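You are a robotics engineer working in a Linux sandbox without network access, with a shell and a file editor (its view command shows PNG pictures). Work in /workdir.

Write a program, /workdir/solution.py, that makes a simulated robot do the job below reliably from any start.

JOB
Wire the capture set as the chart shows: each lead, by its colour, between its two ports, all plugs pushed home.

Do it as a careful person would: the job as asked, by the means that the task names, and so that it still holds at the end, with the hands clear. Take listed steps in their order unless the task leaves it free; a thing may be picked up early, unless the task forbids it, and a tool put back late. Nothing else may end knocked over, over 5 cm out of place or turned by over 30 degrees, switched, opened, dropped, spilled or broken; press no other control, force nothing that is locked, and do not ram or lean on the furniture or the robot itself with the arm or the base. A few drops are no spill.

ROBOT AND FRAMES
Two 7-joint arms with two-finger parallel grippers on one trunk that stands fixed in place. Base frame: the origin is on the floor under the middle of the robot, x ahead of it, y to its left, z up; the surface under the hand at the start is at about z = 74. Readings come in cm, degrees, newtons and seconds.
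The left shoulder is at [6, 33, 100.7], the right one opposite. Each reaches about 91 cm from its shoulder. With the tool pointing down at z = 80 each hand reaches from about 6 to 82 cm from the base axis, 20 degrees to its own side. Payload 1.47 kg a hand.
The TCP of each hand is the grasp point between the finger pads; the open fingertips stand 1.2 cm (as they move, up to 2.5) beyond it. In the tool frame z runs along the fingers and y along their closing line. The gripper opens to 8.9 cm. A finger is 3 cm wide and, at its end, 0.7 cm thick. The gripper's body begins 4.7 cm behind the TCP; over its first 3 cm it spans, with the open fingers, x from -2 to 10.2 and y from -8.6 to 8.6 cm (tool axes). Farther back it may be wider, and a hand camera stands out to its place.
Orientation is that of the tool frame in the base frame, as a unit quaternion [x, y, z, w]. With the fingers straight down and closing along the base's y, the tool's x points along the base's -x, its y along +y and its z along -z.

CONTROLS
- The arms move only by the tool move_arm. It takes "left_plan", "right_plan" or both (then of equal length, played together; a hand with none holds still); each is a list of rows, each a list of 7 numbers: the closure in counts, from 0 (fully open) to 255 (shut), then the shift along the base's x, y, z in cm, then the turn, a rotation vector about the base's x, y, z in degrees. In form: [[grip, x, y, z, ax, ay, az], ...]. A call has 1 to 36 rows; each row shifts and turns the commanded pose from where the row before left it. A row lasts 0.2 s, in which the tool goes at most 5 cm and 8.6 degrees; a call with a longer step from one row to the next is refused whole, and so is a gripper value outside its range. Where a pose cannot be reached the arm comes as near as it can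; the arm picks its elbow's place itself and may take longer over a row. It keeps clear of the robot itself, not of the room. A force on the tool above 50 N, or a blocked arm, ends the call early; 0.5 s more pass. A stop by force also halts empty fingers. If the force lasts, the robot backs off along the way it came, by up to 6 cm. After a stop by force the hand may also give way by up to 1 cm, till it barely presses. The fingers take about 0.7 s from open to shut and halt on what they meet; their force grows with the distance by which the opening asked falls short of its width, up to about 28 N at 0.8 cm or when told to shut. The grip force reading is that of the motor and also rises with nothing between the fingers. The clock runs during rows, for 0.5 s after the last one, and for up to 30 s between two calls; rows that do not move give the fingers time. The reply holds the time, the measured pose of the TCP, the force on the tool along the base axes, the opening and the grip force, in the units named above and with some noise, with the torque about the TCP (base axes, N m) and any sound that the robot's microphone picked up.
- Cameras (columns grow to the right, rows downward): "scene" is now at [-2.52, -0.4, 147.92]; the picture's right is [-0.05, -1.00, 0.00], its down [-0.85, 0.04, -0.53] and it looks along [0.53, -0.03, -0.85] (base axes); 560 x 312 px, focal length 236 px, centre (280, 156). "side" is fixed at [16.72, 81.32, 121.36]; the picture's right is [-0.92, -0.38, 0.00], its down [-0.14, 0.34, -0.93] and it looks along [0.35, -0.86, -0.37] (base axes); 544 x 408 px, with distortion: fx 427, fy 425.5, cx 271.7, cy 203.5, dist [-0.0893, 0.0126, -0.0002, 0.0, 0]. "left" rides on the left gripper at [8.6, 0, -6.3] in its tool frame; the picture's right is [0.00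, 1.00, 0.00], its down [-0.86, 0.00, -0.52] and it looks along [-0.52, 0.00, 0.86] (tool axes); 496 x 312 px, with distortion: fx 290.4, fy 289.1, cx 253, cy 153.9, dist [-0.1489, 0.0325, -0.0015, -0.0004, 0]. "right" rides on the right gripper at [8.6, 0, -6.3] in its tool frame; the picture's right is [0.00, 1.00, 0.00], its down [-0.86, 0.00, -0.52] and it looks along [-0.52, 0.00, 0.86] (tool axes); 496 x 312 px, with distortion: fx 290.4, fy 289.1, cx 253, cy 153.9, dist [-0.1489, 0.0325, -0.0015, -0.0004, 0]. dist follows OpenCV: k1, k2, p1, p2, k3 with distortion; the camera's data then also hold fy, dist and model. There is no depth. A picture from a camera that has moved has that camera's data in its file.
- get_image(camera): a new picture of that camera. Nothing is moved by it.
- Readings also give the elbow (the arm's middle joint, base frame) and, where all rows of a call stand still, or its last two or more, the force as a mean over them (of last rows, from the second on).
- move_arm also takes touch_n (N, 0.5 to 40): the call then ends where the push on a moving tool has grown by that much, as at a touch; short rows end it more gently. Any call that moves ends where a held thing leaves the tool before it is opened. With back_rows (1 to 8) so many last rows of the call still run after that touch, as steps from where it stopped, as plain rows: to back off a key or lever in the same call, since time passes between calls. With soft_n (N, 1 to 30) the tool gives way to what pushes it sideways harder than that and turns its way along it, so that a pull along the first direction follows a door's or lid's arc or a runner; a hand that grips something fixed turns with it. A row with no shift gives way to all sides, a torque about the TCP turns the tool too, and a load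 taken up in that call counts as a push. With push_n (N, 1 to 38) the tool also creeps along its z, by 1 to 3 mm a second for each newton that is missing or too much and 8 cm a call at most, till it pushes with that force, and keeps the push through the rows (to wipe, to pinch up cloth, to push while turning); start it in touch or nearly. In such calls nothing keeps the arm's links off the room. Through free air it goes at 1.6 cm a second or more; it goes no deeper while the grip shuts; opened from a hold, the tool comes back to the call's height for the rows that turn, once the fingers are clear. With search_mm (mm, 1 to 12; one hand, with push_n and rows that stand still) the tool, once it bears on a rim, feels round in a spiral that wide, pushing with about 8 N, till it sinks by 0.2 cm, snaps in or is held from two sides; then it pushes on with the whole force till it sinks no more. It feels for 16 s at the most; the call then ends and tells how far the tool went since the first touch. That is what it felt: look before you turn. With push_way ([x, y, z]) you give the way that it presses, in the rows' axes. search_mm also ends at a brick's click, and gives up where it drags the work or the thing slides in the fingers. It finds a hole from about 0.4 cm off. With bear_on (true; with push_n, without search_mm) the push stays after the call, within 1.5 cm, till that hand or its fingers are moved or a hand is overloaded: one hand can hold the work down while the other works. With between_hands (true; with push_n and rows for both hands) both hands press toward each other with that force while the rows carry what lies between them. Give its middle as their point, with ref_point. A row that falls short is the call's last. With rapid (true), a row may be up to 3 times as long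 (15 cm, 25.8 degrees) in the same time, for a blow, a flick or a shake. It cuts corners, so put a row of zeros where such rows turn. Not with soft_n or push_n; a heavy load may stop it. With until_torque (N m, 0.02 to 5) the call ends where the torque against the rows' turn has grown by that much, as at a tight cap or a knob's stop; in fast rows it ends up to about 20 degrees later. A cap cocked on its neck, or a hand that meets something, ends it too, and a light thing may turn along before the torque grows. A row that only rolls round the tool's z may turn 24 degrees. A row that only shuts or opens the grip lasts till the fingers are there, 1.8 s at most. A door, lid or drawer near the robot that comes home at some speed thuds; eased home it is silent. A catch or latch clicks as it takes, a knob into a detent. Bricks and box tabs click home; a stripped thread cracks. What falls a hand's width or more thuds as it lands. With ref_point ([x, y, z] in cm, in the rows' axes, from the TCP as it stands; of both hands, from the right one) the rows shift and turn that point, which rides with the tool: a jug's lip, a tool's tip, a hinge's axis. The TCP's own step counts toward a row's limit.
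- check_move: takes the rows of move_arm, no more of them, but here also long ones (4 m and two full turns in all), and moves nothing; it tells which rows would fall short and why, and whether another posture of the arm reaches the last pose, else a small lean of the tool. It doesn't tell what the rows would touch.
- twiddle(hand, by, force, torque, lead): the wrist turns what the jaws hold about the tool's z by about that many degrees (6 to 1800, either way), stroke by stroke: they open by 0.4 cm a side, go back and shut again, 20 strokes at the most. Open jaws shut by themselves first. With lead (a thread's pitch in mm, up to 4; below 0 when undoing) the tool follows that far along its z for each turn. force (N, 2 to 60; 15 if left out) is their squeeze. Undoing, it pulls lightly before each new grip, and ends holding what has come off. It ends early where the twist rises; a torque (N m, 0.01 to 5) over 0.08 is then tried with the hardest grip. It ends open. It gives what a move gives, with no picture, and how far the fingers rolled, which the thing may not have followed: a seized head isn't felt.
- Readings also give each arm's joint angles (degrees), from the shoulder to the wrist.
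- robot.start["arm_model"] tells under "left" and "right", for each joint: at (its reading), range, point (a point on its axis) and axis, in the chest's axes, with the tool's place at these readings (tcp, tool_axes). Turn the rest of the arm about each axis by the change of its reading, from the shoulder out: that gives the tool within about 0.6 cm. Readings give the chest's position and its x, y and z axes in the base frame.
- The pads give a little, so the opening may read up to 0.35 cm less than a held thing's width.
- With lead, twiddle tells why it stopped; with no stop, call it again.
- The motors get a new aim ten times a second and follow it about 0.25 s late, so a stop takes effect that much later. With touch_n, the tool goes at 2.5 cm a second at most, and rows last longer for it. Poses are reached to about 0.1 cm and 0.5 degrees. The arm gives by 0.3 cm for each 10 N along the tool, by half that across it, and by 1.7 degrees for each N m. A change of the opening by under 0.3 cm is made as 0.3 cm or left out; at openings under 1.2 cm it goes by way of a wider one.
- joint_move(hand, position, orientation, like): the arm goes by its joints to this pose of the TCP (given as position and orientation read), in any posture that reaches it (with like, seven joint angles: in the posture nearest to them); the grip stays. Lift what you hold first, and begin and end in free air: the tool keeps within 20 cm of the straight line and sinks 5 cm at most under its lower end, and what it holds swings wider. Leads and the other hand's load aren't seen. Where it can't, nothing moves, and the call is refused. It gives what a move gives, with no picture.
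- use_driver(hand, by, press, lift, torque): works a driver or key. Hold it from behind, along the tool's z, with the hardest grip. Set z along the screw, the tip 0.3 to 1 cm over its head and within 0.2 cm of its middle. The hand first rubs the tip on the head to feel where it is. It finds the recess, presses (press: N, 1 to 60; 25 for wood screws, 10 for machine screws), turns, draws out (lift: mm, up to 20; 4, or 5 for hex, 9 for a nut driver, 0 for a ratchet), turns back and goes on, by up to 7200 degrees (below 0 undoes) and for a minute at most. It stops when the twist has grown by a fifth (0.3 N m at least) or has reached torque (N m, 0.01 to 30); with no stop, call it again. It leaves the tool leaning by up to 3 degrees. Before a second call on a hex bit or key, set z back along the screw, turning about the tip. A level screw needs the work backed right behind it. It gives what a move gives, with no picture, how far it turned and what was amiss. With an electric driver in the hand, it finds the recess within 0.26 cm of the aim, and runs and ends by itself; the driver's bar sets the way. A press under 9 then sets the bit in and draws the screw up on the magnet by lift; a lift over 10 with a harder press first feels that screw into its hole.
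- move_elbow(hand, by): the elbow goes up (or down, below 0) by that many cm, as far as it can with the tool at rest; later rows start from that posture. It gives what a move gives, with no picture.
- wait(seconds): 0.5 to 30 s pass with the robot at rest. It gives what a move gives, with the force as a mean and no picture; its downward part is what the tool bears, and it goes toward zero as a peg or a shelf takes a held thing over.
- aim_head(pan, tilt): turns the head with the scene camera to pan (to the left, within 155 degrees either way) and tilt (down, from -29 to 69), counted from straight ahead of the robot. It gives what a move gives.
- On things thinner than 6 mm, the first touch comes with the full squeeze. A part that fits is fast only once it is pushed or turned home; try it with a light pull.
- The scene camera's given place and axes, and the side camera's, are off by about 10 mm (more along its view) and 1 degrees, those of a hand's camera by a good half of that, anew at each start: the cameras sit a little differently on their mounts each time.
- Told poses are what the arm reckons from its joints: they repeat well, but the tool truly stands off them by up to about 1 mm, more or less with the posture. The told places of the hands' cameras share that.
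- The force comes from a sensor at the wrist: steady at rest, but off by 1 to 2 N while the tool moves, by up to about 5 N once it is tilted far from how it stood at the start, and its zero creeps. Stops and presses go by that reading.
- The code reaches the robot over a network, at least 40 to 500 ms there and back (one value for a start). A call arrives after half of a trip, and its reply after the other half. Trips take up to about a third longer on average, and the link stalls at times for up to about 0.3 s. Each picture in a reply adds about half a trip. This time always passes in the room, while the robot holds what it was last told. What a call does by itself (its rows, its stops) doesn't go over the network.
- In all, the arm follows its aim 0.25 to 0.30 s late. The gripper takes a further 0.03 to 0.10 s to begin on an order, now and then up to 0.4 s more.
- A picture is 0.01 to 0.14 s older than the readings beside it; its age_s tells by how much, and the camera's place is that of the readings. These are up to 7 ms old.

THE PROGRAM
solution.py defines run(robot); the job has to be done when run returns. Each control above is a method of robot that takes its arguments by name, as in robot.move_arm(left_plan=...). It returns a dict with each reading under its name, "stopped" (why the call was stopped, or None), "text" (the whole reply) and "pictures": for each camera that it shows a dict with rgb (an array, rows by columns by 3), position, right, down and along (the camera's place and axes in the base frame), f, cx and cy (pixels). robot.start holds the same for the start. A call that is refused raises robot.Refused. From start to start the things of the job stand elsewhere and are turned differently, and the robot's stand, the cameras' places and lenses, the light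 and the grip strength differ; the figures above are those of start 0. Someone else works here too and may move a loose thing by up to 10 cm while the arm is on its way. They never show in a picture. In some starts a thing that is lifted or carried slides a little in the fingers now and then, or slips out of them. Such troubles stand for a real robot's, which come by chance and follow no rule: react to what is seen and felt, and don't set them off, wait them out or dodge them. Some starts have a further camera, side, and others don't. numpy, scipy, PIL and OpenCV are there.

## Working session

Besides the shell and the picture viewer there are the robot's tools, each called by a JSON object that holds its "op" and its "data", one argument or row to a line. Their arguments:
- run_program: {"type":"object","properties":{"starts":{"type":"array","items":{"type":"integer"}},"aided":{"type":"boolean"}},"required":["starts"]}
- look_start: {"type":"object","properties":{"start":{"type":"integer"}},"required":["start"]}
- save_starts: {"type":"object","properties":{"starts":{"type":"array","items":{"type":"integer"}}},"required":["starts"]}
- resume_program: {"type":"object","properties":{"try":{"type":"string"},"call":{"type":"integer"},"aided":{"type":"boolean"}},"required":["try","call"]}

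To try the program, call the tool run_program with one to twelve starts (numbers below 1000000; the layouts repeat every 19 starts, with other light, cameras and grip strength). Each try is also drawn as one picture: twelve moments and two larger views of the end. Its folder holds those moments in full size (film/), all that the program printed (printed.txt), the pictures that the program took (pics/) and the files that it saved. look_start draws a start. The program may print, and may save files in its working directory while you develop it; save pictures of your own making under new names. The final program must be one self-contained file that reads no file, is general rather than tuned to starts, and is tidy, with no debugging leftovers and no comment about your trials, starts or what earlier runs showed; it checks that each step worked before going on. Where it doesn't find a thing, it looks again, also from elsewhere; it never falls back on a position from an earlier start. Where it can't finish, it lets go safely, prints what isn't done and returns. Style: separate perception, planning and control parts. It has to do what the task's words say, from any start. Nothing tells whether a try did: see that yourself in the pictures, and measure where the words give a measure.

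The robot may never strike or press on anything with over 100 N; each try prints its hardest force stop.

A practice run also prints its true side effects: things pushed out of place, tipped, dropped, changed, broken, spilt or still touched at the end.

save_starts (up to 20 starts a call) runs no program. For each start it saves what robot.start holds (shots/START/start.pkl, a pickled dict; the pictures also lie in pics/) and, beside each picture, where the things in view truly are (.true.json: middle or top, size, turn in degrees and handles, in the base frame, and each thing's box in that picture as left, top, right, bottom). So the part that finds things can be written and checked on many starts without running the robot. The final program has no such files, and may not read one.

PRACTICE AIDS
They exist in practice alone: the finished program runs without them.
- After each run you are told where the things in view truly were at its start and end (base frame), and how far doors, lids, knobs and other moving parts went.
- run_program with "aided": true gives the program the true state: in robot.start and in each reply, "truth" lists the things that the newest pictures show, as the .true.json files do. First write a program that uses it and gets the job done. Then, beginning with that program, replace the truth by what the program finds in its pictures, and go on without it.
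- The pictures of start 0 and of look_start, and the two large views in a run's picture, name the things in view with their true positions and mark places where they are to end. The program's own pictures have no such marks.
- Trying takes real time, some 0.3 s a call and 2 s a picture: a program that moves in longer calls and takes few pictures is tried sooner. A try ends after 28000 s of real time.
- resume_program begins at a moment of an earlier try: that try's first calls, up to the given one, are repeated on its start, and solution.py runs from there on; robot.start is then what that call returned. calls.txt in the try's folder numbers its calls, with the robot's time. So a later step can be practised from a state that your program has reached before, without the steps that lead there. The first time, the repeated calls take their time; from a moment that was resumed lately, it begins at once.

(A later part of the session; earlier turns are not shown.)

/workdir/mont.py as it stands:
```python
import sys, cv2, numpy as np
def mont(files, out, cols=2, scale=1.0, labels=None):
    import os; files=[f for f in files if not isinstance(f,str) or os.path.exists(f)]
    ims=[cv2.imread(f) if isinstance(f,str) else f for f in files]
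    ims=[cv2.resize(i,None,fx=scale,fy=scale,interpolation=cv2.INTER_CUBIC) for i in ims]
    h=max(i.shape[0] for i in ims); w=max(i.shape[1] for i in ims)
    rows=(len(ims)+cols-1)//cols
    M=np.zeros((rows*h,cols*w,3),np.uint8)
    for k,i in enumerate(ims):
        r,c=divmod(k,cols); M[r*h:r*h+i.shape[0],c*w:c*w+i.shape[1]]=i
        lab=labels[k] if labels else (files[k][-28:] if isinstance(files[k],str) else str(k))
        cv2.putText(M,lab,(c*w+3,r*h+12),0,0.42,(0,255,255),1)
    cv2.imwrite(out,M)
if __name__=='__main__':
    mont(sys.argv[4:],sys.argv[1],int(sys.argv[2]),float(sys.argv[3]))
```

{"op": "run_program", "data": {
  "starts": [2090,2092,2094,2095,2097,2098,2100,2101,2102,2104,2106,2108]
}}

```text
start 2090: the program ran to its end; ended at 895 s after 514 calls; force stops 0; side effects: none; picture: runs/044_start2090/film.png
truly, at the start (base frame, cm): orange lead middle [36.4, 4.2, 74.3]; orange plug middle [47.9, 4.0, 74.5], turned -103.0 degrees; orange plug middle [46.8, -0.7, 74.5], turned -103.0 degrees; blue lead middle [32.0, -12.0, 74.3]; blue plug middle [43.1, -8.8, 74.6], turned -86.0 degrees; blue plug middle [43.4, -13.5, 74.6], turned -86.0 degrees; yellow lead middle [33.7, 20.9, 74.3]; yellow plug middle [45.0, 23.3, 74.6], turned -90.0 degrees; yellow plug middle [45.0, 18.5, 74.6], turned -90.0 degrees; green lead middle [43.9, 14.5, 74.5]; green plug middle [52.0, 22.0, 74.6], turned -103.0 degrees; green plug middle [51.0, 17.3, 74.6], turned -101.0 degrees; small spray bottle middle [44.0, 34.5, 79.3], turned -90.0 degrees; lens brush middle [37.0, 34.0, 78.4], turned -90.0 degrees; red scrap tray middle [45.0, -24.5, 75.0], turned -90.0 degrees; worn stick module middle [56.0, -25.0, 76.0], turned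 -90.0 degrees
truly, at the end (base frame, cm): orange lead middle [43.0, 23.0, 75.6]; orange plug middle [53.9, 28.4, 77.2], turned -90.0 degrees; orange plug middle [53.9, 17.5, 77.2], turned -90.0 degrees; blue lead middle [42.9, 18.6, 75.7]; blue plug middle [53.9, 23.6, 77.2], turned -90.0 degrees; blue plug middle [53.9, 13.3, 77.2], turned -90.0 degrees; yellow lead middle [43.2, 1.8, 75.7]; yellow plug middle [53.9, 9.1, 77.2], turned -90.0 degrees; yellow plug middle [53.9, -4.3, 77.2], turned -90.0 degrees; green lead middle [46.8, -5.8, 76.0]; green plug middle [54.2, -14.5, 77.2], turned -90.0 degrees; green plug middle [54.2, 4.9, 77.2], turned -90.0 degrees
Done: all plugs were seen home in their ports.
end 894.6 514

start 2092: the program ran to its end; ended at 976 s after 450 calls; force stops 0; side effects: none; picture: runs/044_start2092/film.png
truly, at the start (base frame, cm): orange lead middle [26.6, -4.3, 74.3]; orange plug middle [37.8, -6.9, 74.5], turned -115.0 degrees; orange plug middle [35.7, -11.2, 74.5], turned -115.0 degrees; blue lead middle [30.4, -26.8, 74.3]; blue plug middle [39.3, -19.5, 74.6], turned -62.0 degrees; blue plug middle [41.5, -23.7, 74.6], turned -62.0 degrees; yellow lead middle [28.7, 12.7, 74.3]; yellow plug middle [38.4, 19.0, 74.6], turned -69.0 degrees; yellow plug middle [40.1, 14.5, 74.6], turned -69.0 degrees; green lead middle [35.0, -6.5, 74.4]; green plug middle [46.5, -8.7, 74.6], turned -112.0 degrees; green plug middle [44.7, -13.2, 74.6], turned -112.0 degrees; small spray bottle middle [39.0, 24.5, 79.3], turned -90.0 degrees; lens brush middle [32.0, 24.0, 78.4], turned -90.0 degrees; red scrap tray middle [40.0, -34.5, 75.0], turned -90.0 degrees; worn stick module middle [51.0, -35.0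, 76.0], turned -90.0 degrees
truly, at the end (base frame, cm): orange lead middle [37.9, 13.0, 75.8]; orange plug middle [48.9, 18.4, 77.2], turned -89.0 degrees; orange plug middle [48.9, 7.5, 77.2], turned -90.0 degrees; blue lead middle [37.9, 8.6, 75.6]; blue plug middle [48.9, 13.6, 77.2], turned -90.0 degrees; blue plug middle [48.9, 3.3, 77.2], turned -90.0 degrees; yellow lead middle [38.1, -7.7, 75.7]; yellow plug middle [49.0, -0.9, 77.2], turned -90.0 degrees; yellow plug middle [48.9, -14.3, 77.2], turned -90.0 degrees; green lead middle [38.9, -14.8, 75.6]; green plug middle [49.2, -5.1, 77.2], turned -90.0 degrees; green plug middle [49.2, -24.5, 77.2], turned -90.0 degrees
Done: all plugs were seen home in their ports.
end 975.9 450

start 2094: the program ran to its end; ended at 861 s after 497 calls; force stops 0; side effects: none; picture: runs/044_start2094/film.png
truly, at the start (base frame, cm): orange lead middle [32.5, 10.8, 74.3]; orange plug middle [43.5, 7.4, 74.5], turned -119.0 degrees; orange plug middle [41.2, 3.2, 74.5], turned -119.0 degrees; blue lead middle [36.3, -2.4, 74.3]; blue plug middle [47.1, 1.6, 74.6], turned -82.0 degrees; blue plug middle [47.8, -3.1, 74.6], turned -82.0 degrees; yellow lead middle [24.2, 26.0, 74.3]; yellow plug middle [35.8, 26.6, 74.6], turned -99.0 degrees; yellow plug middle [35.0, 21.9, 74.6], turned -99.0 degrees; green lead middle [35.7, 18.4, 74.6]; green plug middle [47.0, 21.4, 74.6], turned -87.0 degrees; green plug middle [47.2, 16.6, 74.6], turned -87.0 degrees; small spray bottle middle [39.0, 39.5, 79.3], turned -90.0 degrees; lens brush middle [32.0, 39.0, 78.4], turned -90.0 degrees; worn stick module middle [51.0, -20.0, 76.0], turned -90.0 degrees; red scrap tray middle [40.0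, -19.5, 75.0], turned -90.0 degrees
truly, at the end (base frame, cm): orange lead middle [38.0, 28.0, 75.6]; orange plug middle [48.9, 33.4, 77.1], turned -90.0 degrees; orange plug middle [48.9, 22.5, 77.2], turned -90.0 degrees; blue lead middle [37.9, 23.6, 76.0]; blue plug middle [48.9, 28.6, 77.2], turned -90.0 degrees; blue plug middle [48.9, 18.3, 77.3], turned -90.0 degrees; yellow lead middle [38.1, 7.4, 75.7]; yellow plug middle [48.9, 14.1, 77.2], turned -90.0 degrees; yellow plug middle [48.9, 0.7, 77.2], turned -90.0 degrees; green lead middle [38.8, 0.3, 75.9]; green plug middle [49.2, 9.9, 77.2], turned -90.0 degrees; green plug middle [49.2, -9.5, 77.2], turned -90.0 degrees
Done: all plugs were seen home in their ports.
end 860.6 497

start 2095: the program ran to its end; ended at 1037 s after 551 calls; force stops 0; side effects: none; picture: runs/044_start2095/film.png
truly, at the start (base frame, cm): orange lead middle [30.1, 0.5, 74.3]; orange plug middle [38.2, 8.7, 74.5], turned -57.0 degrees; orange plug middle [40.8, 4.6, 74.5], turned -57.0 degrees; blue lead middle [30.1, -8.4, 74.3]; blue plug middle [41.6, -6.5, 74.6], turned -91.0 degrees; blue plug middle [41.2, -11.2, 74.6], turned -97.0 degrees; yellow lead middle [31.0, 34.9, 74.3]; yellow plug middle [42.5, 33.8, 74.6], turned -107.0 degrees; yellow plug middle [41.1, 29.2, 74.6], turned -107.0 degrees; green lead middle [34.4, 16.4, 74.3]; green plug middle [43.9, 23.3, 74.6], turned -66.0 degrees; green plug middle [45.9, 19.0, 74.6], turned -66.0 degrees; small spray bottle middle [39.0, 39.5, 79.3], turned -90.0 degrees; lens brush middle [32.0, 39.0, 78.4], turned -90.0 degrees; caddy middle [54.5, 52.2, 75.4], turned -90.0 degrees; duster middle [31.4, 54.3, 76.1], its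 own corners [[23.3, 59.2, 74.3], [30.1, 53.7, 74.1], [27.3, 49.5, 76.2], [39.2, 65.3, 74.1]], 28% lying open
truly, at the end (base frame, cm): orange lead middle [38.0, 28.1, 75.6]; orange plug middle [48.9, 33.4, 77.2], turned -90.0 degrees; orange plug middle [48.9, 22.5, 77.2], turned -90.0 degrees; blue lead middle [37.9, 23.7, 75.8]; blue plug middle [48.9, 28.6, 77.2], turned -90.0 degrees; blue plug middle [48.9, 18.3, 77.2], turned -90.0 degrees; yellow lead middle [38.1, 7.7, 75.6]; yellow plug middle [48.9, 14.1, 77.2], turned -90.0 degrees; yellow plug middle [48.9, 0.7, 77.2], turned -90.0 degrees; green lead middle [38.8, 0.3, 75.8]; green plug middle [49.2, 9.9, 77.2], turned -90.0 degrees; green plug middle [49.2, -9.5, 77.2], turned -90.0 degrees
Setback: the fingers did not get the cable alone.
Done: all plugs were seen home in their ports.
end 1036.5 551

start 2097: the program ran to its end; ended at 1056 s after 520 calls; force stops 0; side effects: none; picture: runs/044_start2097/film.png
truly, at the start (base frame, cm): orange lead middle [43.9, 3.7, 74.3]; orange plug middle [54.5, 8.4, 74.5], turned -78.0 degrees; orange plug middle [55.4, 3.7, 74.5], turned -78.0 degrees; blue lead middle [42.5, -6.6, 74.3]; blue plug middle [53.8, -4.5, 74.6], turned -92.0 degrees; blue plug middle [53.7, -9.3, 74.6], turned -92.0 degrees; yellow lead middle [33.3, 18.7, 74.3]; yellow plug middle [44.3, 22.2, 74.6], turned -85.0 degrees; yellow plug middle [44.7, 17.4, 74.6], turned -85.0 degrees; green lead middle [43.0, 20.2, 74.8]; green plug middle [54.1, 23.3, 74.6], turned -86.0 degrees; green plug middle [54.5, 18.5, 74.6], turned -86.0 degrees; lens brush middle [42.0, 39.0, 78.4], turned -90.0 degrees; small spray bottle middle [49.0, 39.5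, 79.3], turned -90.0 degrees; red scrap tray middle [50.0, -19.5, 75.0], turned -90.0 degrees; duster middle [41.4, 54.3, 76.1], its own corners [[33.3, 59.2, 74.3], [40.2, 53.6, 74.1], [37.3, 49.5, 76.2], [49.2, 65.3, 74.1]], 28% lying open
truly, at the end (base frame, cm): orange lead middle [48.0, 28.0, 75.7]; orange plug middle [58.9, 33.4, 77.2], turned -90.0 degrees; orange plug middle [58.9, 22.5, 77.2], turned -90.0 degrees; blue lead middle [47.9, 23.6, 75.8]; blue plug middle [58.9, 28.6, 77.2], turned -90.0 degrees; blue plug middle [58.9, 18.3, 77.2], turned -90.0 degrees; yellow lead middle [48.1, 7.4, 75.6]; yellow plug middle [58.9, 14.1, 77.2], turned -90.0 degrees; yellow plug middle [58.9, 0.7, 77.2], turned -90.0 degrees; green lead middle [48.8, 0.3, 76.2]; green plug middle [59.2, 9.9, 77.2], turned -90.0 degrees; green plug middle [59.2, -9.5, 77.2], turned -90.0 degrees
Done: all plugs were seen home in their ports.
end 1056.2 520

start 2098: the program ran to its end; ended at 1093 s after 567 calls; force stops 0; side effects: none; picture: runs/044_start2098/film.png
truly, at the start (base frame, cm): orange lead middle [35.4, -1.8, 74.4]; orange plug middle [46.1, -6.1, 74.5], turned -124.0 degrees; orange plug middle [43.4, -10.1, 74.5], turned -125.0 degrees; blue lead middle [26.1, -13.0, 74.3]; blue plug middle [37.5, -14.8, 74.6], turned -111.0 degrees; blue plug middle [35.7, -19.3, 74.6], turned -111.0 degrees; yellow lead middle [32.3, 13.0, 74.5]; yellow plug middle [43.3, 17.3, 74.6], turned -79.0 degrees; yellow plug middle [43.5, 12.5, 74.6], turned -79.0 degrees; green lead middle [28.8, 6.2, 74.4]; green plug middle [40.2, 5.3, 74.6], turned -109.0 degrees; green plug middle [39.4, 0.5, 74.6], turned -103.0 degrees; small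 spray bottle middle [39.0, 24.5, 79.3], turned -90.0 degrees; lens brush middle [32.0, 24.0, 78.4], turned -90.0 degrees; red scrap tray middle [40.0, -34.5, 75.0], turned -90.0 degrees; duster middle [31.4, 39.3, 76.1], its own corners [[23.3, 44.2, 74.3], [30.2, 38.6, 74.1], [27.3, 34.5, 76.2], [39.2, 50.3, 74.1]], 28% lying open
truly, at the end (base frame, cm): orange lead middle [38.0, 13.1, 75.6]; orange plug middle [48.9, 18.4, 77.2], turned -90.0 degrees; orange plug middle [48.9, 7.5, 77.2], turned -90.0 degrees; blue lead middle [38.0, 8.9, 75.7]; blue plug middle [48.9, 13.6, 77.2], turned -90.0 degrees; blue plug middle [48.9, 3.3, 77.2], turned -90.0 degrees; yellow lead middle [38.1, -7.6, 75.6]; yellow plug middle [48.9, -0.9, 77.2], turned -90.0 degrees; yellow plug middle [48.9, -14.3, 77.2], turned -90.0 degrees; green lead middle [38.8, -14.8, 75.9]; green plug middle [49.2, -5.1, 77.2], turned -90.0 degrees; green plug middle [49.2, -24.5, 77.2], turned -90.0 degrees
Done: all plugs were seen home in their ports.
end 1093.1 567

start 2100: the program ran to its end; ended at 995 s after 491 calls; force stops 0; side effects: none; picture: runs/044_start2100/film.png
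truly, at the start (base frame, cm): orange lead middle [24.1, -1.2, 74.3]; orange plug middle [35.1, 2.2, 74.5], turned -85.0 degrees; orange plug middle [35.5, -2.6, 74.5], turned -85.0 degrees; blue lead middle [27.3, -24.3, 74.3]; blue plug middle [36.8, -17.8, 74.6], turned -67.0 degrees; blue plug middle [38.6, -22.2, 74.6], turned -67.0 degrees; yellow lead middle [32.9, 19.9, 74.3]; yellow plug middle [44.6, 18.5, 74.6], turned -114.0 degrees; yellow plug middle [42.6, 14.1, 74.6], turned -114.0 degrees; green lead middle [36.0, -0.4, 74.5]; green plug middle [47.7, -0.8, 74.6], turned -106.0 degrees; green plug middle [46.4, -5.5, 74.6], turned -106.0 degrees; small spray bottle middle [39.0, 24.5, 79.3], turned -90.0 degrees; lens brush middle [32.0, 24.0, 78.4], turned -90.0 degrees; red scrap tray middle [40.0, -34.5, 75.0], turned -90.0 degrees; worn stick module middle [51.0, -35.0, 76.0], turned -90.0 degrees
truly, at the end (base frame, cm): orange lead middle [38.0, 13.1, 75.7]; orange plug middle [48.9, 18.4, 77.2], turned -90.0 degrees; orange plug middle [48.9, 7.5, 77.2], turned -90.0 degrees; blue lead middle [37.9, 8.5, 75.6]; blue plug middle [48.9, 13.6, 77.2], turned -90.0 degrees; blue plug middle [48.9, 3.3, 77.2], turned -90.0 degrees; yellow lead middle [38.2, -8.1, 75.8]; yellow plug middle [48.9, -0.9, 77.3], turned -90.0 degrees; yellow plug middle [49.0, -14.3, 77.2], turned -90.0 degrees; green lead middle [38.9, -14.9, 75.6]; green plug middle [49.2, -5.1, 77.2], turned -90.0 degrees; green plug middle [49.2, -24.5, 77.2], turned -90.0 degrees
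Setback: the left arm found no way.
Done: all plugs were seen home in their ports.
end 995.3 491

start 2101: the program ran to its end; ended at 797 s after 435 calls; force stops 0; side effects: none; picture: runs/044_start2101/film.png
truly, at the start (base frame, cm): orange lead middle [37.5, -7.5, 74.3]; orange plug middle [48.8, -9.6, 74.5], turned -113.0 degrees; orange plug middle [46.9, -14.0, 74.5], turned -113.0 degrees; blue lead middle [43.1, -28.2, 74.3]; blue plug middle [54.6, -27.1, 74.6], turned -96.0 degrees; blue plug middle [54.0, -31.8, 74.6], turned -96.0 degrees; yellow lead middle [34.6, 3.2, 74.3]; yellow plug middle [45.2, 7.8, 74.6], turned -79.0 degrees; yellow plug middle [46.1, 3.1, 74.6], turned -79.0 degrees; green lead middle [51.0, -9.8, 74.7]; green plug middle [55.1, -12.8, 74.6], turned -82.0 degrees; green plug middle [55.8, -17.6, 74.6], turned -82.0 degrees; lens brush middle [42.0, 19.0, 78.4], turned -90.0 degrees; small spray bottle middle [49.0, 19.5, 79.3], turned -90.0 degrees; red scrap tray middle [50.0, -39.5, 75.0], turned -90.0 degrees; duster middle [41.4, 34.3, 76.1], its own corners [[33.3, 39.2, 74.3], [40.1, 33.7, 74.1], [37.3, 29.5, 76.2], [49.2, 45.3, 74.1]], 28% lying open
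truly, at the end (base frame, cm): orange lead middle [47.9, 8.1, 75.7]; orange plug middle [58.9, 13.4, 77.2], turned -90.0 degrees; orange plug middle [58.9, 2.5, 77.1], turned -90.0 degrees; blue lead middle [47.9, 3.6, 75.6]; blue plug middle [58.9, 8.6, 77.2], turned -90.0 degrees; blue plug middle [58.9, -1.7, 77.2], turned -90.0 degrees; yellow lead middle [48.1, -12.3, 75.6]; yellow plug middle [58.9, -5.9, 77.2], turned -90.0 degrees; yellow plug middle [58.9, -19.3, 77.2], turned -90.0 degrees; green lead middle [50.3, -18.0, 76.6]; green plug middle [59.2, -10.1, 77.2], turned -90.0 degrees; green plug middle [59.2, -29.5, 77.2], turned -90.0 degrees
Done: all plugs were seen home in their ports.
end 796.6 435

start 2102: the program ran to its end; ended at 949 s after 515 calls; force stops 0; side effects: none; picture: runs/044_start2102/film.png
truly, at the start (base frame, cm): orange lead middle [34.1, -1.6, 74.4]; orange plug middle [43.0, 4.1, 74.5], turned -77.0 degrees; orange plug middle [46.2, 0.6, 74.5], turned -74.0 degrees; blue lead middle [33.5, -6.9, 74.4]; blue plug middle [44.7, -10.2, 74.6], turned -122.0 degrees; blue plug middle [42.2, -14.4, 74.6], turned -117.0 degrees; yellow lead middle [33.3, 17.3, 74.3]; yellow plug middle [43.7, 22.7, 74.6], turned -71.0 degrees; yellow plug middle [44.5, 18.5, 74.6], turned -74.0 degrees; green lead middle [32.6, 11.7, 74.4]; green plug middle [44.2, 11.2, 74.6], turned -102.0 degrees; green plug middle [43.7, 8.3, 74.6], turned -97.0 degrees; small spray bottle middle [39.0, 34.5, 79.3], turned -90.0 degrees; lens brush middle [32.0, 34.0, 78.4], turned -90.0 degrees; worn stick module middle [51.0, -25.0, 76.0], turned -90.0 degrees; red scrap tray middle [40.0, -24.5, 75.0], turned -90.0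 degrees
truly, at the end (base frame, cm): orange lead middle [38.0, 23.0, 75.8]; orange plug middle [48.9, 28.4, 77.2], turned -90.0 degrees; orange plug middle [48.9, 17.5, 77.2], turned -90.0 degrees; blue lead middle [37.9, 18.7, 75.6]; blue plug middle [48.9, 23.6, 77.2], turned -90.0 degrees; blue plug middle [48.9, 13.3, 77.2], turned -90.0 degrees; yellow lead middle [38.1, 2.4, 75.6]; yellow plug middle [48.9, 9.1, 77.2], turned -90.0 degrees; yellow plug middle [48.9, -4.3, 77.2], turned -90.0 degrees; green lead middle [38.8, -4.9, 75.9]; green plug middle [49.2, 4.9, 77.2], turned -90.0 degrees; green plug middle [49.2, -14.5, 77.2], turned -90.0 degrees
Done: all plugs were seen home in their ports.
end 949.1 515

start 2104: the program ran to its end; ended at 826 s after 483 calls; force stops 0; side effects: none; picture: runs/044_start2104/film.png
truly, at the start (base frame, cm): orange lead middle [31.2, -7.7, 74.4]; orange plug middle [42.7, -3.6, 74.5], turned -84.0 degrees; orange plug middle [41.9, -8.7, 74.6], turned -76.0 degrees; blue lead middle [32.3, -11.0, 74.3]; blue plug middle [43.4, -14.3, 74.6], turned -117.0 degrees; blue plug middle [40.9, -18.7, 74.6], turned -122.0 degrees; yellow lead middle [30.7, 13.2, 74.3]; yellow plug middle [39.3, 20.9, 74.6], turned -60.0 degrees; yellow plug middle [41.7, 16.7, 74.6], turned -60.0 degrees; green lead middle [37.5, 11.7, 75.0]; green plug middle [47.8, 16.0, 74.6], turned -114.0 degrees; green plug middle [45.8, 11.7, 74.6], turned -114.0 degrees; small spray bottle middle [39.0, 29.5, 79.3], turned -90.0 degrees; lens brush middle [32.0, 29.0, 78.4], turned -90.0 degrees; caddy middle [54.5, 42.2, 75.4], turned -90.0 degrees; duster middle [31.4, 44.3, 76.1], its own corners [[23.3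, 49.2, 74.3], [30.1, 43.7, 74.1], [27.3, 39.5, 76.2], [39.2, 55.3, 74.1]], 28% lying open
truly, at the end (base frame, cm): orange lead middle [38.0, 18.0, 75.7]; orange plug middle [48.9, 23.4, 77.2], turned -90.0 degrees; orange plug middle [48.9, 12.5, 77.2], turned -90.0 degrees; blue lead middle [37.9, 13.5, 75.9]; blue plug middle [48.9, 18.6, 77.2], turned -90.0 degrees; blue plug middle [48.9, 8.3, 77.3], turned -90.0 degrees; yellow lead middle [38.1, -2.5, 75.6]; yellow plug middle [48.9, 4.1, 77.2], turned -89.0 degrees; yellow plug middle [48.9, -9.3, 77.2], turned -90.0 degrees; green lead middle [42.8, -10.5, 75.8]; green plug middle [49.2, -19.5, 77.2], turned -90.0 degrees; green plug middle [49.2, -0.1, 77.2], turned -90.0 degrees
Done: all plugs were seen home in their ports.
end 826.1 483

start 2106: the program ran to its end; ended at 952 s after 539 calls; force stops 0; side effects: none; picture: runs/044_start2106/film.png
truly, at the start (base frame, cm): orange lead middle [41.5, -3.5, 74.3]; orange plug middle [52.5, -0.1, 74.5], turned -85.0 degrees; orange plug middle [52.9, -4.9, 74.5], turned -85.0 degrees; blue lead middle [39.2, -13.8, 74.3]; blue plug middle [49.7, -9.0, 74.6], turned -78.0 degrees; blue plug middle [50.8, -13.7, 74.6], turned -78.0 degrees; yellow lead middle [41.7, 11.2, 74.8]; yellow plug middle [49.7, 19.3, 74.6], turned -58.0 degrees; yellow plug middle [52.3, 15.3, 74.6], turned -58.0 degrees; green lead middle [34.3, 12.9, 74.3]; green plug middle [45.9, 10.6, 74.6], turned -113.0 degrees; green plug middle [44.0, 6.2, 74.6], turned -113.0 degrees; small spray bottle middle [44.0, 29.5, 79.3], turned -90.0 degrees; lens brush middle [37.0, 29.0, 78.4], turned -90.0 degrees; red scrap tray middle [45.0, -29.5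, 75.0], turned -90.0 degrees; worn stick module middle [56.0, -30.0, 76.0], turned -90.0 degrees
truly, at the end (base frame, cm): orange lead middle [43.0, 18.1, 75.6]; orange plug middle [53.9, 23.4, 77.2], turned -89.0 degrees; orange plug middle [53.9, 12.5, 77.2], turned -90.0 degrees; blue lead middle [42.9, 13.5, 75.7]; blue plug middle [53.9, 18.6, 77.2], turned -90.0 degrees; blue plug middle [53.9, 8.3, 77.2], turned -90.0 degrees; yellow lead middle [43.2, -2.8, 76.0]; yellow plug middle [53.9, 4.1, 77.2], turned -90.0 degrees; yellow plug middle [54.0, -9.3, 77.2], turned -90.0 degrees; green lead middle [43.8, -9.9, 76.0]; green plug middle [54.2, -0.1, 77.2], turned -90.0 degrees; green plug middle [54.2, -19.5, 77.2], turned -90.0 degrees
Done: all plugs were seen home in their ports.
end 952.3 539

start 2108: the program ran to its end; ended at 541 s after 263 calls; force stops 0; side effects: none; picture: runs/044_start2108/film.png
truly, at the start (base frame, cm): orange lead middle [45.1, 8.8, 74.8]; orange plug middle [55.8, 5.0, 74.5], turned -122.0 degrees; orange plug middle [53.3, 0.9, 74.5], turned -122.0 degrees; blue lead middle [34.8, -4.4, 74.3]; blue plug middle [46.4, -4.8, 74.6], turned -104.0 degrees; blue plug middle [45.2, -9.5, 74.6], turned -104.0 degrees; yellow lead middle [40.2, 16.0, 74.4]; yellow plug middle [48.9, 23.7, 74.6], turned -62.0 degrees; yellow plug middle [51.2, 19.6, 74.6], turned -62.0 degrees; green lead middle [39.2, 12.3, 74.4]; green plug middle [50.7, 13.5, 74.6], turned -95.0 degrees; green plug middle [50.8, 10.0, 74.6], turned -90.0 degrees; red scrap tray middle [50.0, -24.5, 75.0], turned -90.0 degrees; lens brush middle [42.0, 34.0, 78.4], turned -90.0 degrees; small spray bottle middle [49.0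, 34.5, 79.3], turned -90.0 degrees; worn stick module middle [61.0, -25.0, 76.0], turned -90.0 degrees
truly, at the end (base frame, cm): orange lead middle [44.0, 3.6, 74.5]; orange plug middle [55.7, 5.3, 74.5], turned -95.0 degrees; orange plug middle [54.5, 0.1, 74.5], turned -96.0 degrees; blue lead middle [38.6, 25.2, 74.3]; blue plug middle [50.2, 30.5, 74.6], turned -82.0 degrees; blue plug middle [49.3, 22.3, 74.6], turned -78.0 degrees; yellow lead middle [35.1, -23.9, 74.3]; yellow plug middle [38.8, -35.3, 74.6], turned -177.0 degrees; yellow plug middle [34.1, -34.9, 74.6], turned -166.0 degrees; green lead middle [35.3, -12.1, 75.5]; green plug middle [42.8, -20.2, 74.6], turned 139.0 degrees; green plug middle [46.4, -16.4, 74.6], turned 54.0 degrees
Setback: the left hand did not get where it was sent: stopped in row 5 (left hand): the force on the tool changed by as much as was asked; the commanded pose now lies on the row's line, as far along as the tool got.
Setback: the left hand did not get where it was sent: stopped in row 4 (left hand): the force on the tool changed by as much as was asked; the commanded pose now lies on the row's line, as far along as the tool got.
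Setback: the left hand did not get where it was sent: stopped in row 4 (left hand): the force on the tool changed by as much as was asked; the commanded pose now lies on the row's line, as far along as the tool got.
Setback: the left hand did not get where it was sent: stopped in row 4 (left hand): the force on the tool changed by as much as was asked; the commanded pose now lies on the row's line, as far along as the tool got.
Setback: the left hand did not get where it was sent: stopped in row 4 (left hand): the force on the tool changed by as much as was asked; the commanded pose now lies on the row's line, as far along as the tool got.
Setback: the left hand did not get where it was sent: stopped in row 4 (left hand): the force on the tool changed by as much as was asked; the commanded pose now lies on the row's line, as far along as the tool got.
Not done: these leads are not wired: orange, blue, yellow, green.
end 540.5 263
```

```bash
cd /workdir && cat runs/044_start2108/notes.txt | cut -c1-220 | head -150
```

```text
   6   10.1 mount left [ 0.17  0.58 -0.34 -0.47  0.88  0.08] -0.25
  44   69.4 mount right [ 0.01 -0.24  0.16  0.02  0.14  0.18] 0.04
  52   82.4 face 60.12 table 73.93 z 77.01 y [ 28.51  23.71  17.56  13.36   9.16   4.96  -4.24 -14.44]
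  56   86.1 survey o:[[55, 5, -30], [53, 1, -30]] b:[[45, -10, -18], [46, -5, -12]] y:[[51, 20, 30], [48, 24, 30]] g:[[50, 14, -6], [50, 10, 0]]
  59   90.0 cross ('green', 'orange') {('orange', 'green')}
  61   91.8 cross ('green', 'yellow') {('yellow', 'green'), ('green', 'yellow')}
  63   93.2 cross ('orange', 'yellow') {('orange', 'yellow')}
  63   93.2 17.31 3527 o~30,0 y~-30,0 y@37,-17,-90 b@32,22,0 g@32,-8,0 B o@32,14,0 G O y@32,4,0 Y
  63   93.2 == MOVE o~30,0
  67  114.1 pinch right [41.69  6.92 74.23] -29.23 2.20 7.25 1.72
  71  124.0 down [0.02 0.02 0.1 ]
  73  126.3 gap 0.36
  85  143.9 survey o:[[54, 0, -6], [55, 5, -6]] b:[[45, -10, -18], [46, -5, -12]] y:[[48, 24, 30], [51, 20, 30]] g:[[50, 10, 0], [50, 14, -6]]
  85  143.9 14.22 2922 y~-30,0 y@37,-17,-90 b@32,22,0 g@32,-8,0 B o@32,14,0 G O y@32,4,0 Y
  85  143.9 == MOVE y~-30,0
  89  166.8 pinch left [38.42 18.14 74.23] -154.74 2.20 8.50 1.84
  93  176.9 down [ 0.02 -0.07  0.08]
  95  179.0 gap 0.36
 107  193.2 survey o:[[55, 5, -6], [54, 0, -6]] b:[[45, -10, -18], [46, -5, -18]] y:[[51, 19, 18], [50, 25, 6]] g:[[49, 14, -24], [50, 10, -12]]
 110  200.7 cross ('green', 'yellow') {('yellow', 'green')}
 110  200.7 9.00 1672 y@37,-17,-90 b@32,26,0 g@32,-8,0 b@32,20,0 B o@32,14,0 G O y@32,4,0 Y
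 110  200.7 == MOVE y@37,-17,-90
 115  215.2 pinch right [33.3  21.08 74.23] 47.90 2.20 2.75 0.82
 118  224.3 down [0.08 0.03 0.11]
 120  226.5 gap 0.36
 132  258.2 survey o:[[54, 0, -6], [55, 6, -6]] b:[[46, -4, -12], [45, -9, -12]] y:[[34, -35, -78], [39, -35, -90]] g:[[50, 10, -12], [50, 15, 12]]
 132  258.2 8.79 947 b@32,26,0 g@32,-8,0 b@32,20,0 B o@32,14,0 G O y@32,4,0 Y
 132  258.2 == MOVE b@32,26,0
 136  277.4 pinch left [28.13 -1.89 74.23] -122.62 2.20 0.75 0.29
 140  287.4 down [0.01 0.01 0.05]
 142  289.5 gap 0.29
 154  316.1 survey o:[[55, 5, -6], [54, 0, -6]] b:[[50, 31, 12], [50, 37, -72]] y:[[34, -35, -78], [39, -35, -90]] g:[[50, 14, 12], [50, 9, -18]]
 154  316.1 49.55 4943 g@32,-8,0 B O G y@32,4,0 Y
 154  316.1 == MOVE g@32,-8,0
 157  327.2 pinch left [33.67 12.6  74.23] 179.11 2.20 2.00 0.46
 161  336.8 down [ 0.02 -0.03  0.09]
 163  339.0 gap 0.32
 175  367.1 survey o:[[54, 0, -6], [56, 5, 0]] b:[[50, 31, 12], [50, 37, -72]] y:[[34, -35, -78], [39, -35, -84]] g:[[43, -20, -42], [46, -16, -18]]
 175  367.1 42.78 3361 B O y@32,0,0 Y G
 175  367.1 == PLUG blue [50.  30.6] 12 -> 13.4
 181  384.1 stereo 0 0.00
 181  384.1 fit left [49.67 30.41 74.53] 8.64 0.01 [-0.33 -0.19  0.  ]
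 182  386.0 !! Setback: the left hand did not get where it was sent: stopped in row 5 (left hand): the force on the tool changed by as much as was asked; the commanded pose now lies on the row's line, as far along as the
 189  397.2 survey o:[[55, 5, -6], [54, 0, -6]] b:[[50, 31, 12], [50, 37, -72]] y:[[34, -35, -78], [39, -35, -84]] g:[[43, -20, -42], [46, -17, -18]]
 189  397.2 45.86 2393 B O y@32,0,0 Y G
 189  397.2 == PLUG blue [50.  30.6] 12 -> 13.4
 195  412.3 stereo 0 0.00
 195  412.3 fit left [49.66 30.4  74.53] 8.54 0.01 [-0.34 -0.2   0.  ]
 196  414.2 !! Setback: the left hand did not get where it was sent: stopped in row 4 (left hand): the force on the tool changed by as much as was asked; the commanded pose now lies on the row's line, as far along as the
 211  437.2 survey o:[[54, 0, -6], [55, 5, -6]] b:[[50, 31, 12], [51, 36, -60]] y:[[34, -34, -78], [39, -35, -90]] g:[[43, -20, -42], [46, -16, -12]]
 211  437.2 44.90 1943 B O G y@32,4,0 Y
 211  437.2 == PLUG blue [50.1 30.6] 12 -> 13.4
 217  450.9 stereo 0 0.00
 217  450.9 fit left [49.65 30.41 74.53] 8.50 0.01 [-0.45 -0.19  0.  ]
 218  452.8 !! Setback: the left hand did not get where it was sent: stopped in row 4 (left hand): the force on the tool changed by as much as was asked; the commanded pose now lies on the row's line, as far along as the
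 225  464.0 survey o:[[54, 0, -6], [55, 5, -6]] b:[[50, 31, 12], [50, 37, -66]] y:[[34, -34, -78], [39, -35, -90]] g:[[43, -20, -42], [46, -17, -18]]
 225  464.0 53.22 2393 B O y@32,0,0 Y G
 225  464.0 == PLUG blue [50.  30.6] 12 -> 13.4
 231  478.4 stereo 0 0.00
 231  478.4 fit left [49.66 30.41 74.53] 8.55 0.01 [-0.34 -0.19  0.  ]
 232  480.3 !! Setback: the left hand did not get where it was sent: stopped in row 4 (left hand): the force on the tool changed by as much as was asked; the commanded pose now lies on the row's line, as far along as the
 239  491.5 survey o:[[54, 0, -6], [55, 5, -6]] b:[[50, 31, 12], [50, 37, -72]] y:[[34, -34, -78], [39, -35, -90]] g:[[43, -20, -42], [46, -17, -18]]
 239  491.5 55.23 2393 B O y@32,0,0 Y G
 239  491.5 == PLUG blue [50.  30.6] 12 -> 13.4
 245  506.2 stereo 0 0.00
 245  506.2 fit left [49.66 30.41 74.53] 8.58 0.01 [-0.34 -0.19  0.  ]
 246  508.1 !! Setback: the left hand did not get where it was sent: stopped in row 4 (left hand): the force on the tool changed by as much as was asked; the commanded pose now lies on the row's line, as far along as the
 253  519.3 survey o:[[55, 5, -6], [54, 0, -6]] b:[[50, 31, 12], [50, 37, -72]] y:[[34, -34, -78], [39, -35, -90]] g:[[43, -20, -42], [46, -17, -18]]
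 253  519.3 63.34 2393 B O y@32,0,0 Y G
 253  519.3 == PLUG blue [50.  30.6] 12 -> 13.4
 259  533.4 stereo 0 0.00
 259  533.4 fit left [49.67 30.4  74.53] 8.61 0.00 [-0.33 -0.2   0.  ]
 260  535.3 !! Setback: the left hand did not get where it was sent: stopped in row 4 (left hand): the force on the tool changed by as much as was asked; the commanded pose now lies on the row's line, as far along as the
 263  540.5 !! Not done: these leads are not wired: orange, blue, yellow, green.
```

View /workdir/runs/044_start2108/film.png

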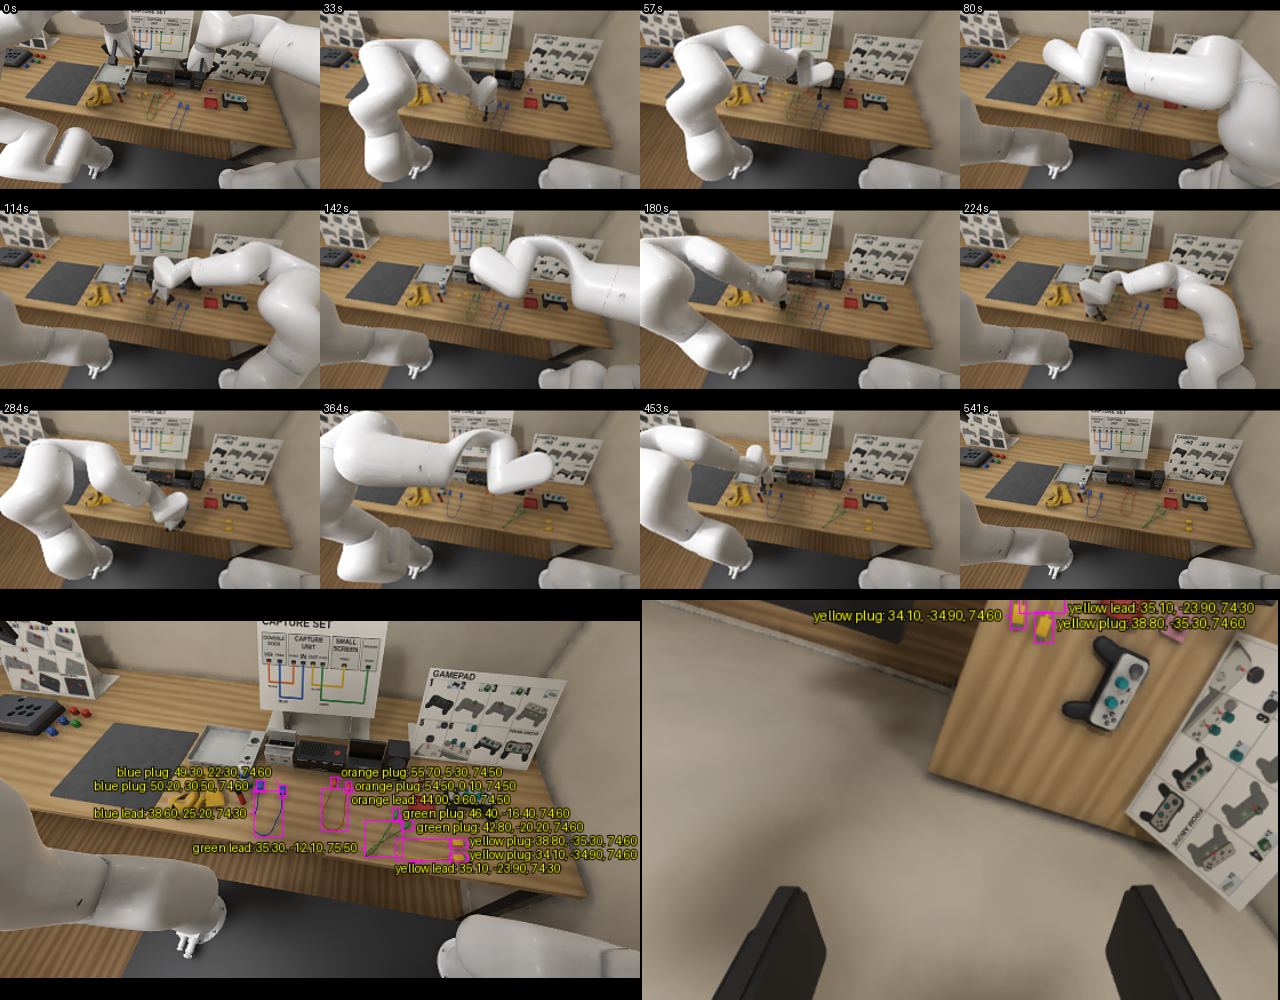

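```bash
cd /workdir && ls runs/044_start2108/*.jpg | tr '\n' ' '; cat /tmp/m.py; python3 /tmp/m.py 2 044_start2108:153 044_start2108:154 044_start2108:174 044_start2108:175 044_start2108:181 044_start2108:189; ls exp
```

```text
runs/044_start2108/p0004.jpg runs/044_start2108/p0006.jpg runs/044_start2108/p0008.jpg runs/044_start2108/p0010.jpg runs/044_start2108/p0019.jpg runs/044_start2108/p0022.jpg runs/044_start2108/p0026.jpg runs/044_start2108/p0030.jpg runs/044_start2108/p0034.jpg runs/044_start2108/p0038.jpg runs/044_start2108/p0042.jpg runs/044_start2108/p0044.jpg runs/044_start2108/p0046.jpg runs/044_start2108/p0048.jpg runs/044_start2108/p0050.jpg runs/044_start2108/p0052.jpg runs/044_start2108/p0054.jpg runs/044_start2108/p0056.jpg runs/044_start2108/p0059.jpg runs/044_start2108/p0061.jpg runs/044_start2108/p0063.jpg runs/044_start2108/p0067.jpg runs/044_start2108/p0083.jpg runs/044_start2108/p0085.jpg runs/044_start2108/p0089.jpg runs/044_start2108/p0105.jpg runs/044_start2108/p0107.jpg runs/044_start2108/p0110.jpg runs/044_start2108/p0115.jpg runs/044_start2108/p0130.jpg runs/044_start2108/p0132.jpg runs/044_start2108/p0136.jpg runs/044_start2108/p0152.jpg runs/044_start2108/p0154.jpg runs/044_start2108/p0157.jpg runs/044_start2108/p0173.jpg runs/044_start2108/p0175.jpg runs/044_start2108/p0179.jpg runs/044_start2108/p0181.jpg runs/044_start2108/p0187.jpg runs/044_start2108/p0189.jpg runs/044_start2108/p0193.jpg runs/044_start2108/p0195.jpg runs/044_start2108/p0201.jpg runs/044_start2108/p0203.jpg runs/044_start2108/p0205.jpg runs/044_start2108/p0207.jpg runs/044_start2108/p0209.jpg runs/044_start2108/p0211.jpg runs/044_start2108/p0215.jpg runs/044_start2108/p0217.jpg runs/044_start2108/p0223.jpg runs/044_start2108/p0225.jpg runs/044_start2108/p0229.jpg runs/044_start2108/p0231.jpg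 runs/044_start2108/p0237.jpg runs/044_start2108/p0239.jpg runs/044_start2108/p0243.jpg runs/044_start2108/p0245.jpg runs/044_start2108/p0251.jpg runs/044_start2108/p0253.jpg runs/044_start2108/p0257.jpg runs/044_start2108/p0259.jpg import sys,glob,cv2; sys.path.insert(0,'/workdir')
from mont import mont
import pickle,numpy as np
# usage: run:call ... (picture at or before the call; survey pairs are merged)
ims=[];labs=[]
for a in sys.argv[2:]:
    r,n=a.split(':'); n=int(n)
    if '_' not in r: r=sorted(glob.glob(f'/workdir/runs/*_start{r}'))[-1].split('/')[-1]
    fs=[f for f in sorted(glob.glob(f'/workdir/runs/{r}/p[0-9]*.jpg')) if int(f[-8:-4])<=n]
    im=cv2.imread(fs[-1])
    if len(fs)>1 and int(fs[-1][-8:-4])-int(fs[-2][-8:-4])==2:
        b=cv2.imread(fs[-2])
        if np.median(np.abs(im.astype(int)-b))<5: im=np.where((cv2.blur(im.max(2),(3,3))>cv2.blur(b.max(2),(3,3)))[...,None],im,b)
    ims.append(np.ascontiguousarray(im[::-1,::-1])); labs.append(r+':'+fs[-1][-8:-4])
mont(ims,'/workdir/v/a.png',int(sys.argv[1]),1.0,labs)
arm0.py
arm1.py
base.py
brief.sh
cal.pkl
cal.py
calls.py
charts.pkl
cross.pkl
e1.py
env.py
geo.py
layouts.pkl
leads_034_start2014.pkl
leads_034_start2016.pkl
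leads_034_start2018.pkl
leads_034_start2019.pkl
leads_034_start2020.pkl
leads_034_start2021.pkl
leads_034_start2022.pkl
leads_034_start2024.pkl
leads_034_start2026.pkl
leads_034_start2027.pkl
leads_034_start2028.pkl
leads_034_start2032.pkl
lib.py
lint.py
mounts.pkl
mounts1.0.pkl
mounts1.6.pkl
mounts2.2.pkl
moves_027_start55.pkl
moves_027_start57.pkl
moves_027_start58.pkl
moves_027_start59.pkl
moves_027_start61.pkl
moves_027_start62.pkl
moves_027_start65.pkl
moves_027_start67.pkl
moves_027_start68.pkl
moves_027_start69.pkl
moves_027_start70.pkl
moves_032_start1043.pkl
moves_032_start1053.pkl
moves_032_start1055.pkl
moves_032_start1063.pkl
moves_032_start1065.pkl
moves_032_start1067.pkl
moves_034_start2014.pkl
moves_034_start2016.pkl
moves_034_start2018.pkl
moves_034_start2019.pkl
moves_034_start2020.pkl
moves_034_start2021.pkl
moves_034_start2022.pkl
moves_034_start2024.pkl
moves_034_start2026.pkl
offs.py
p1.py
picks.py
proto.py
pushes.py
replay.py
resume.py
scenes.py
shim.py
snap.py
state.pkl
state.py
state_014_start14.pkl
state_014_start2.pkl
state_014_start7.pkl
state_014_start8.pkl
state_2022_357.pkl
surveys.py
t_hook.py
```

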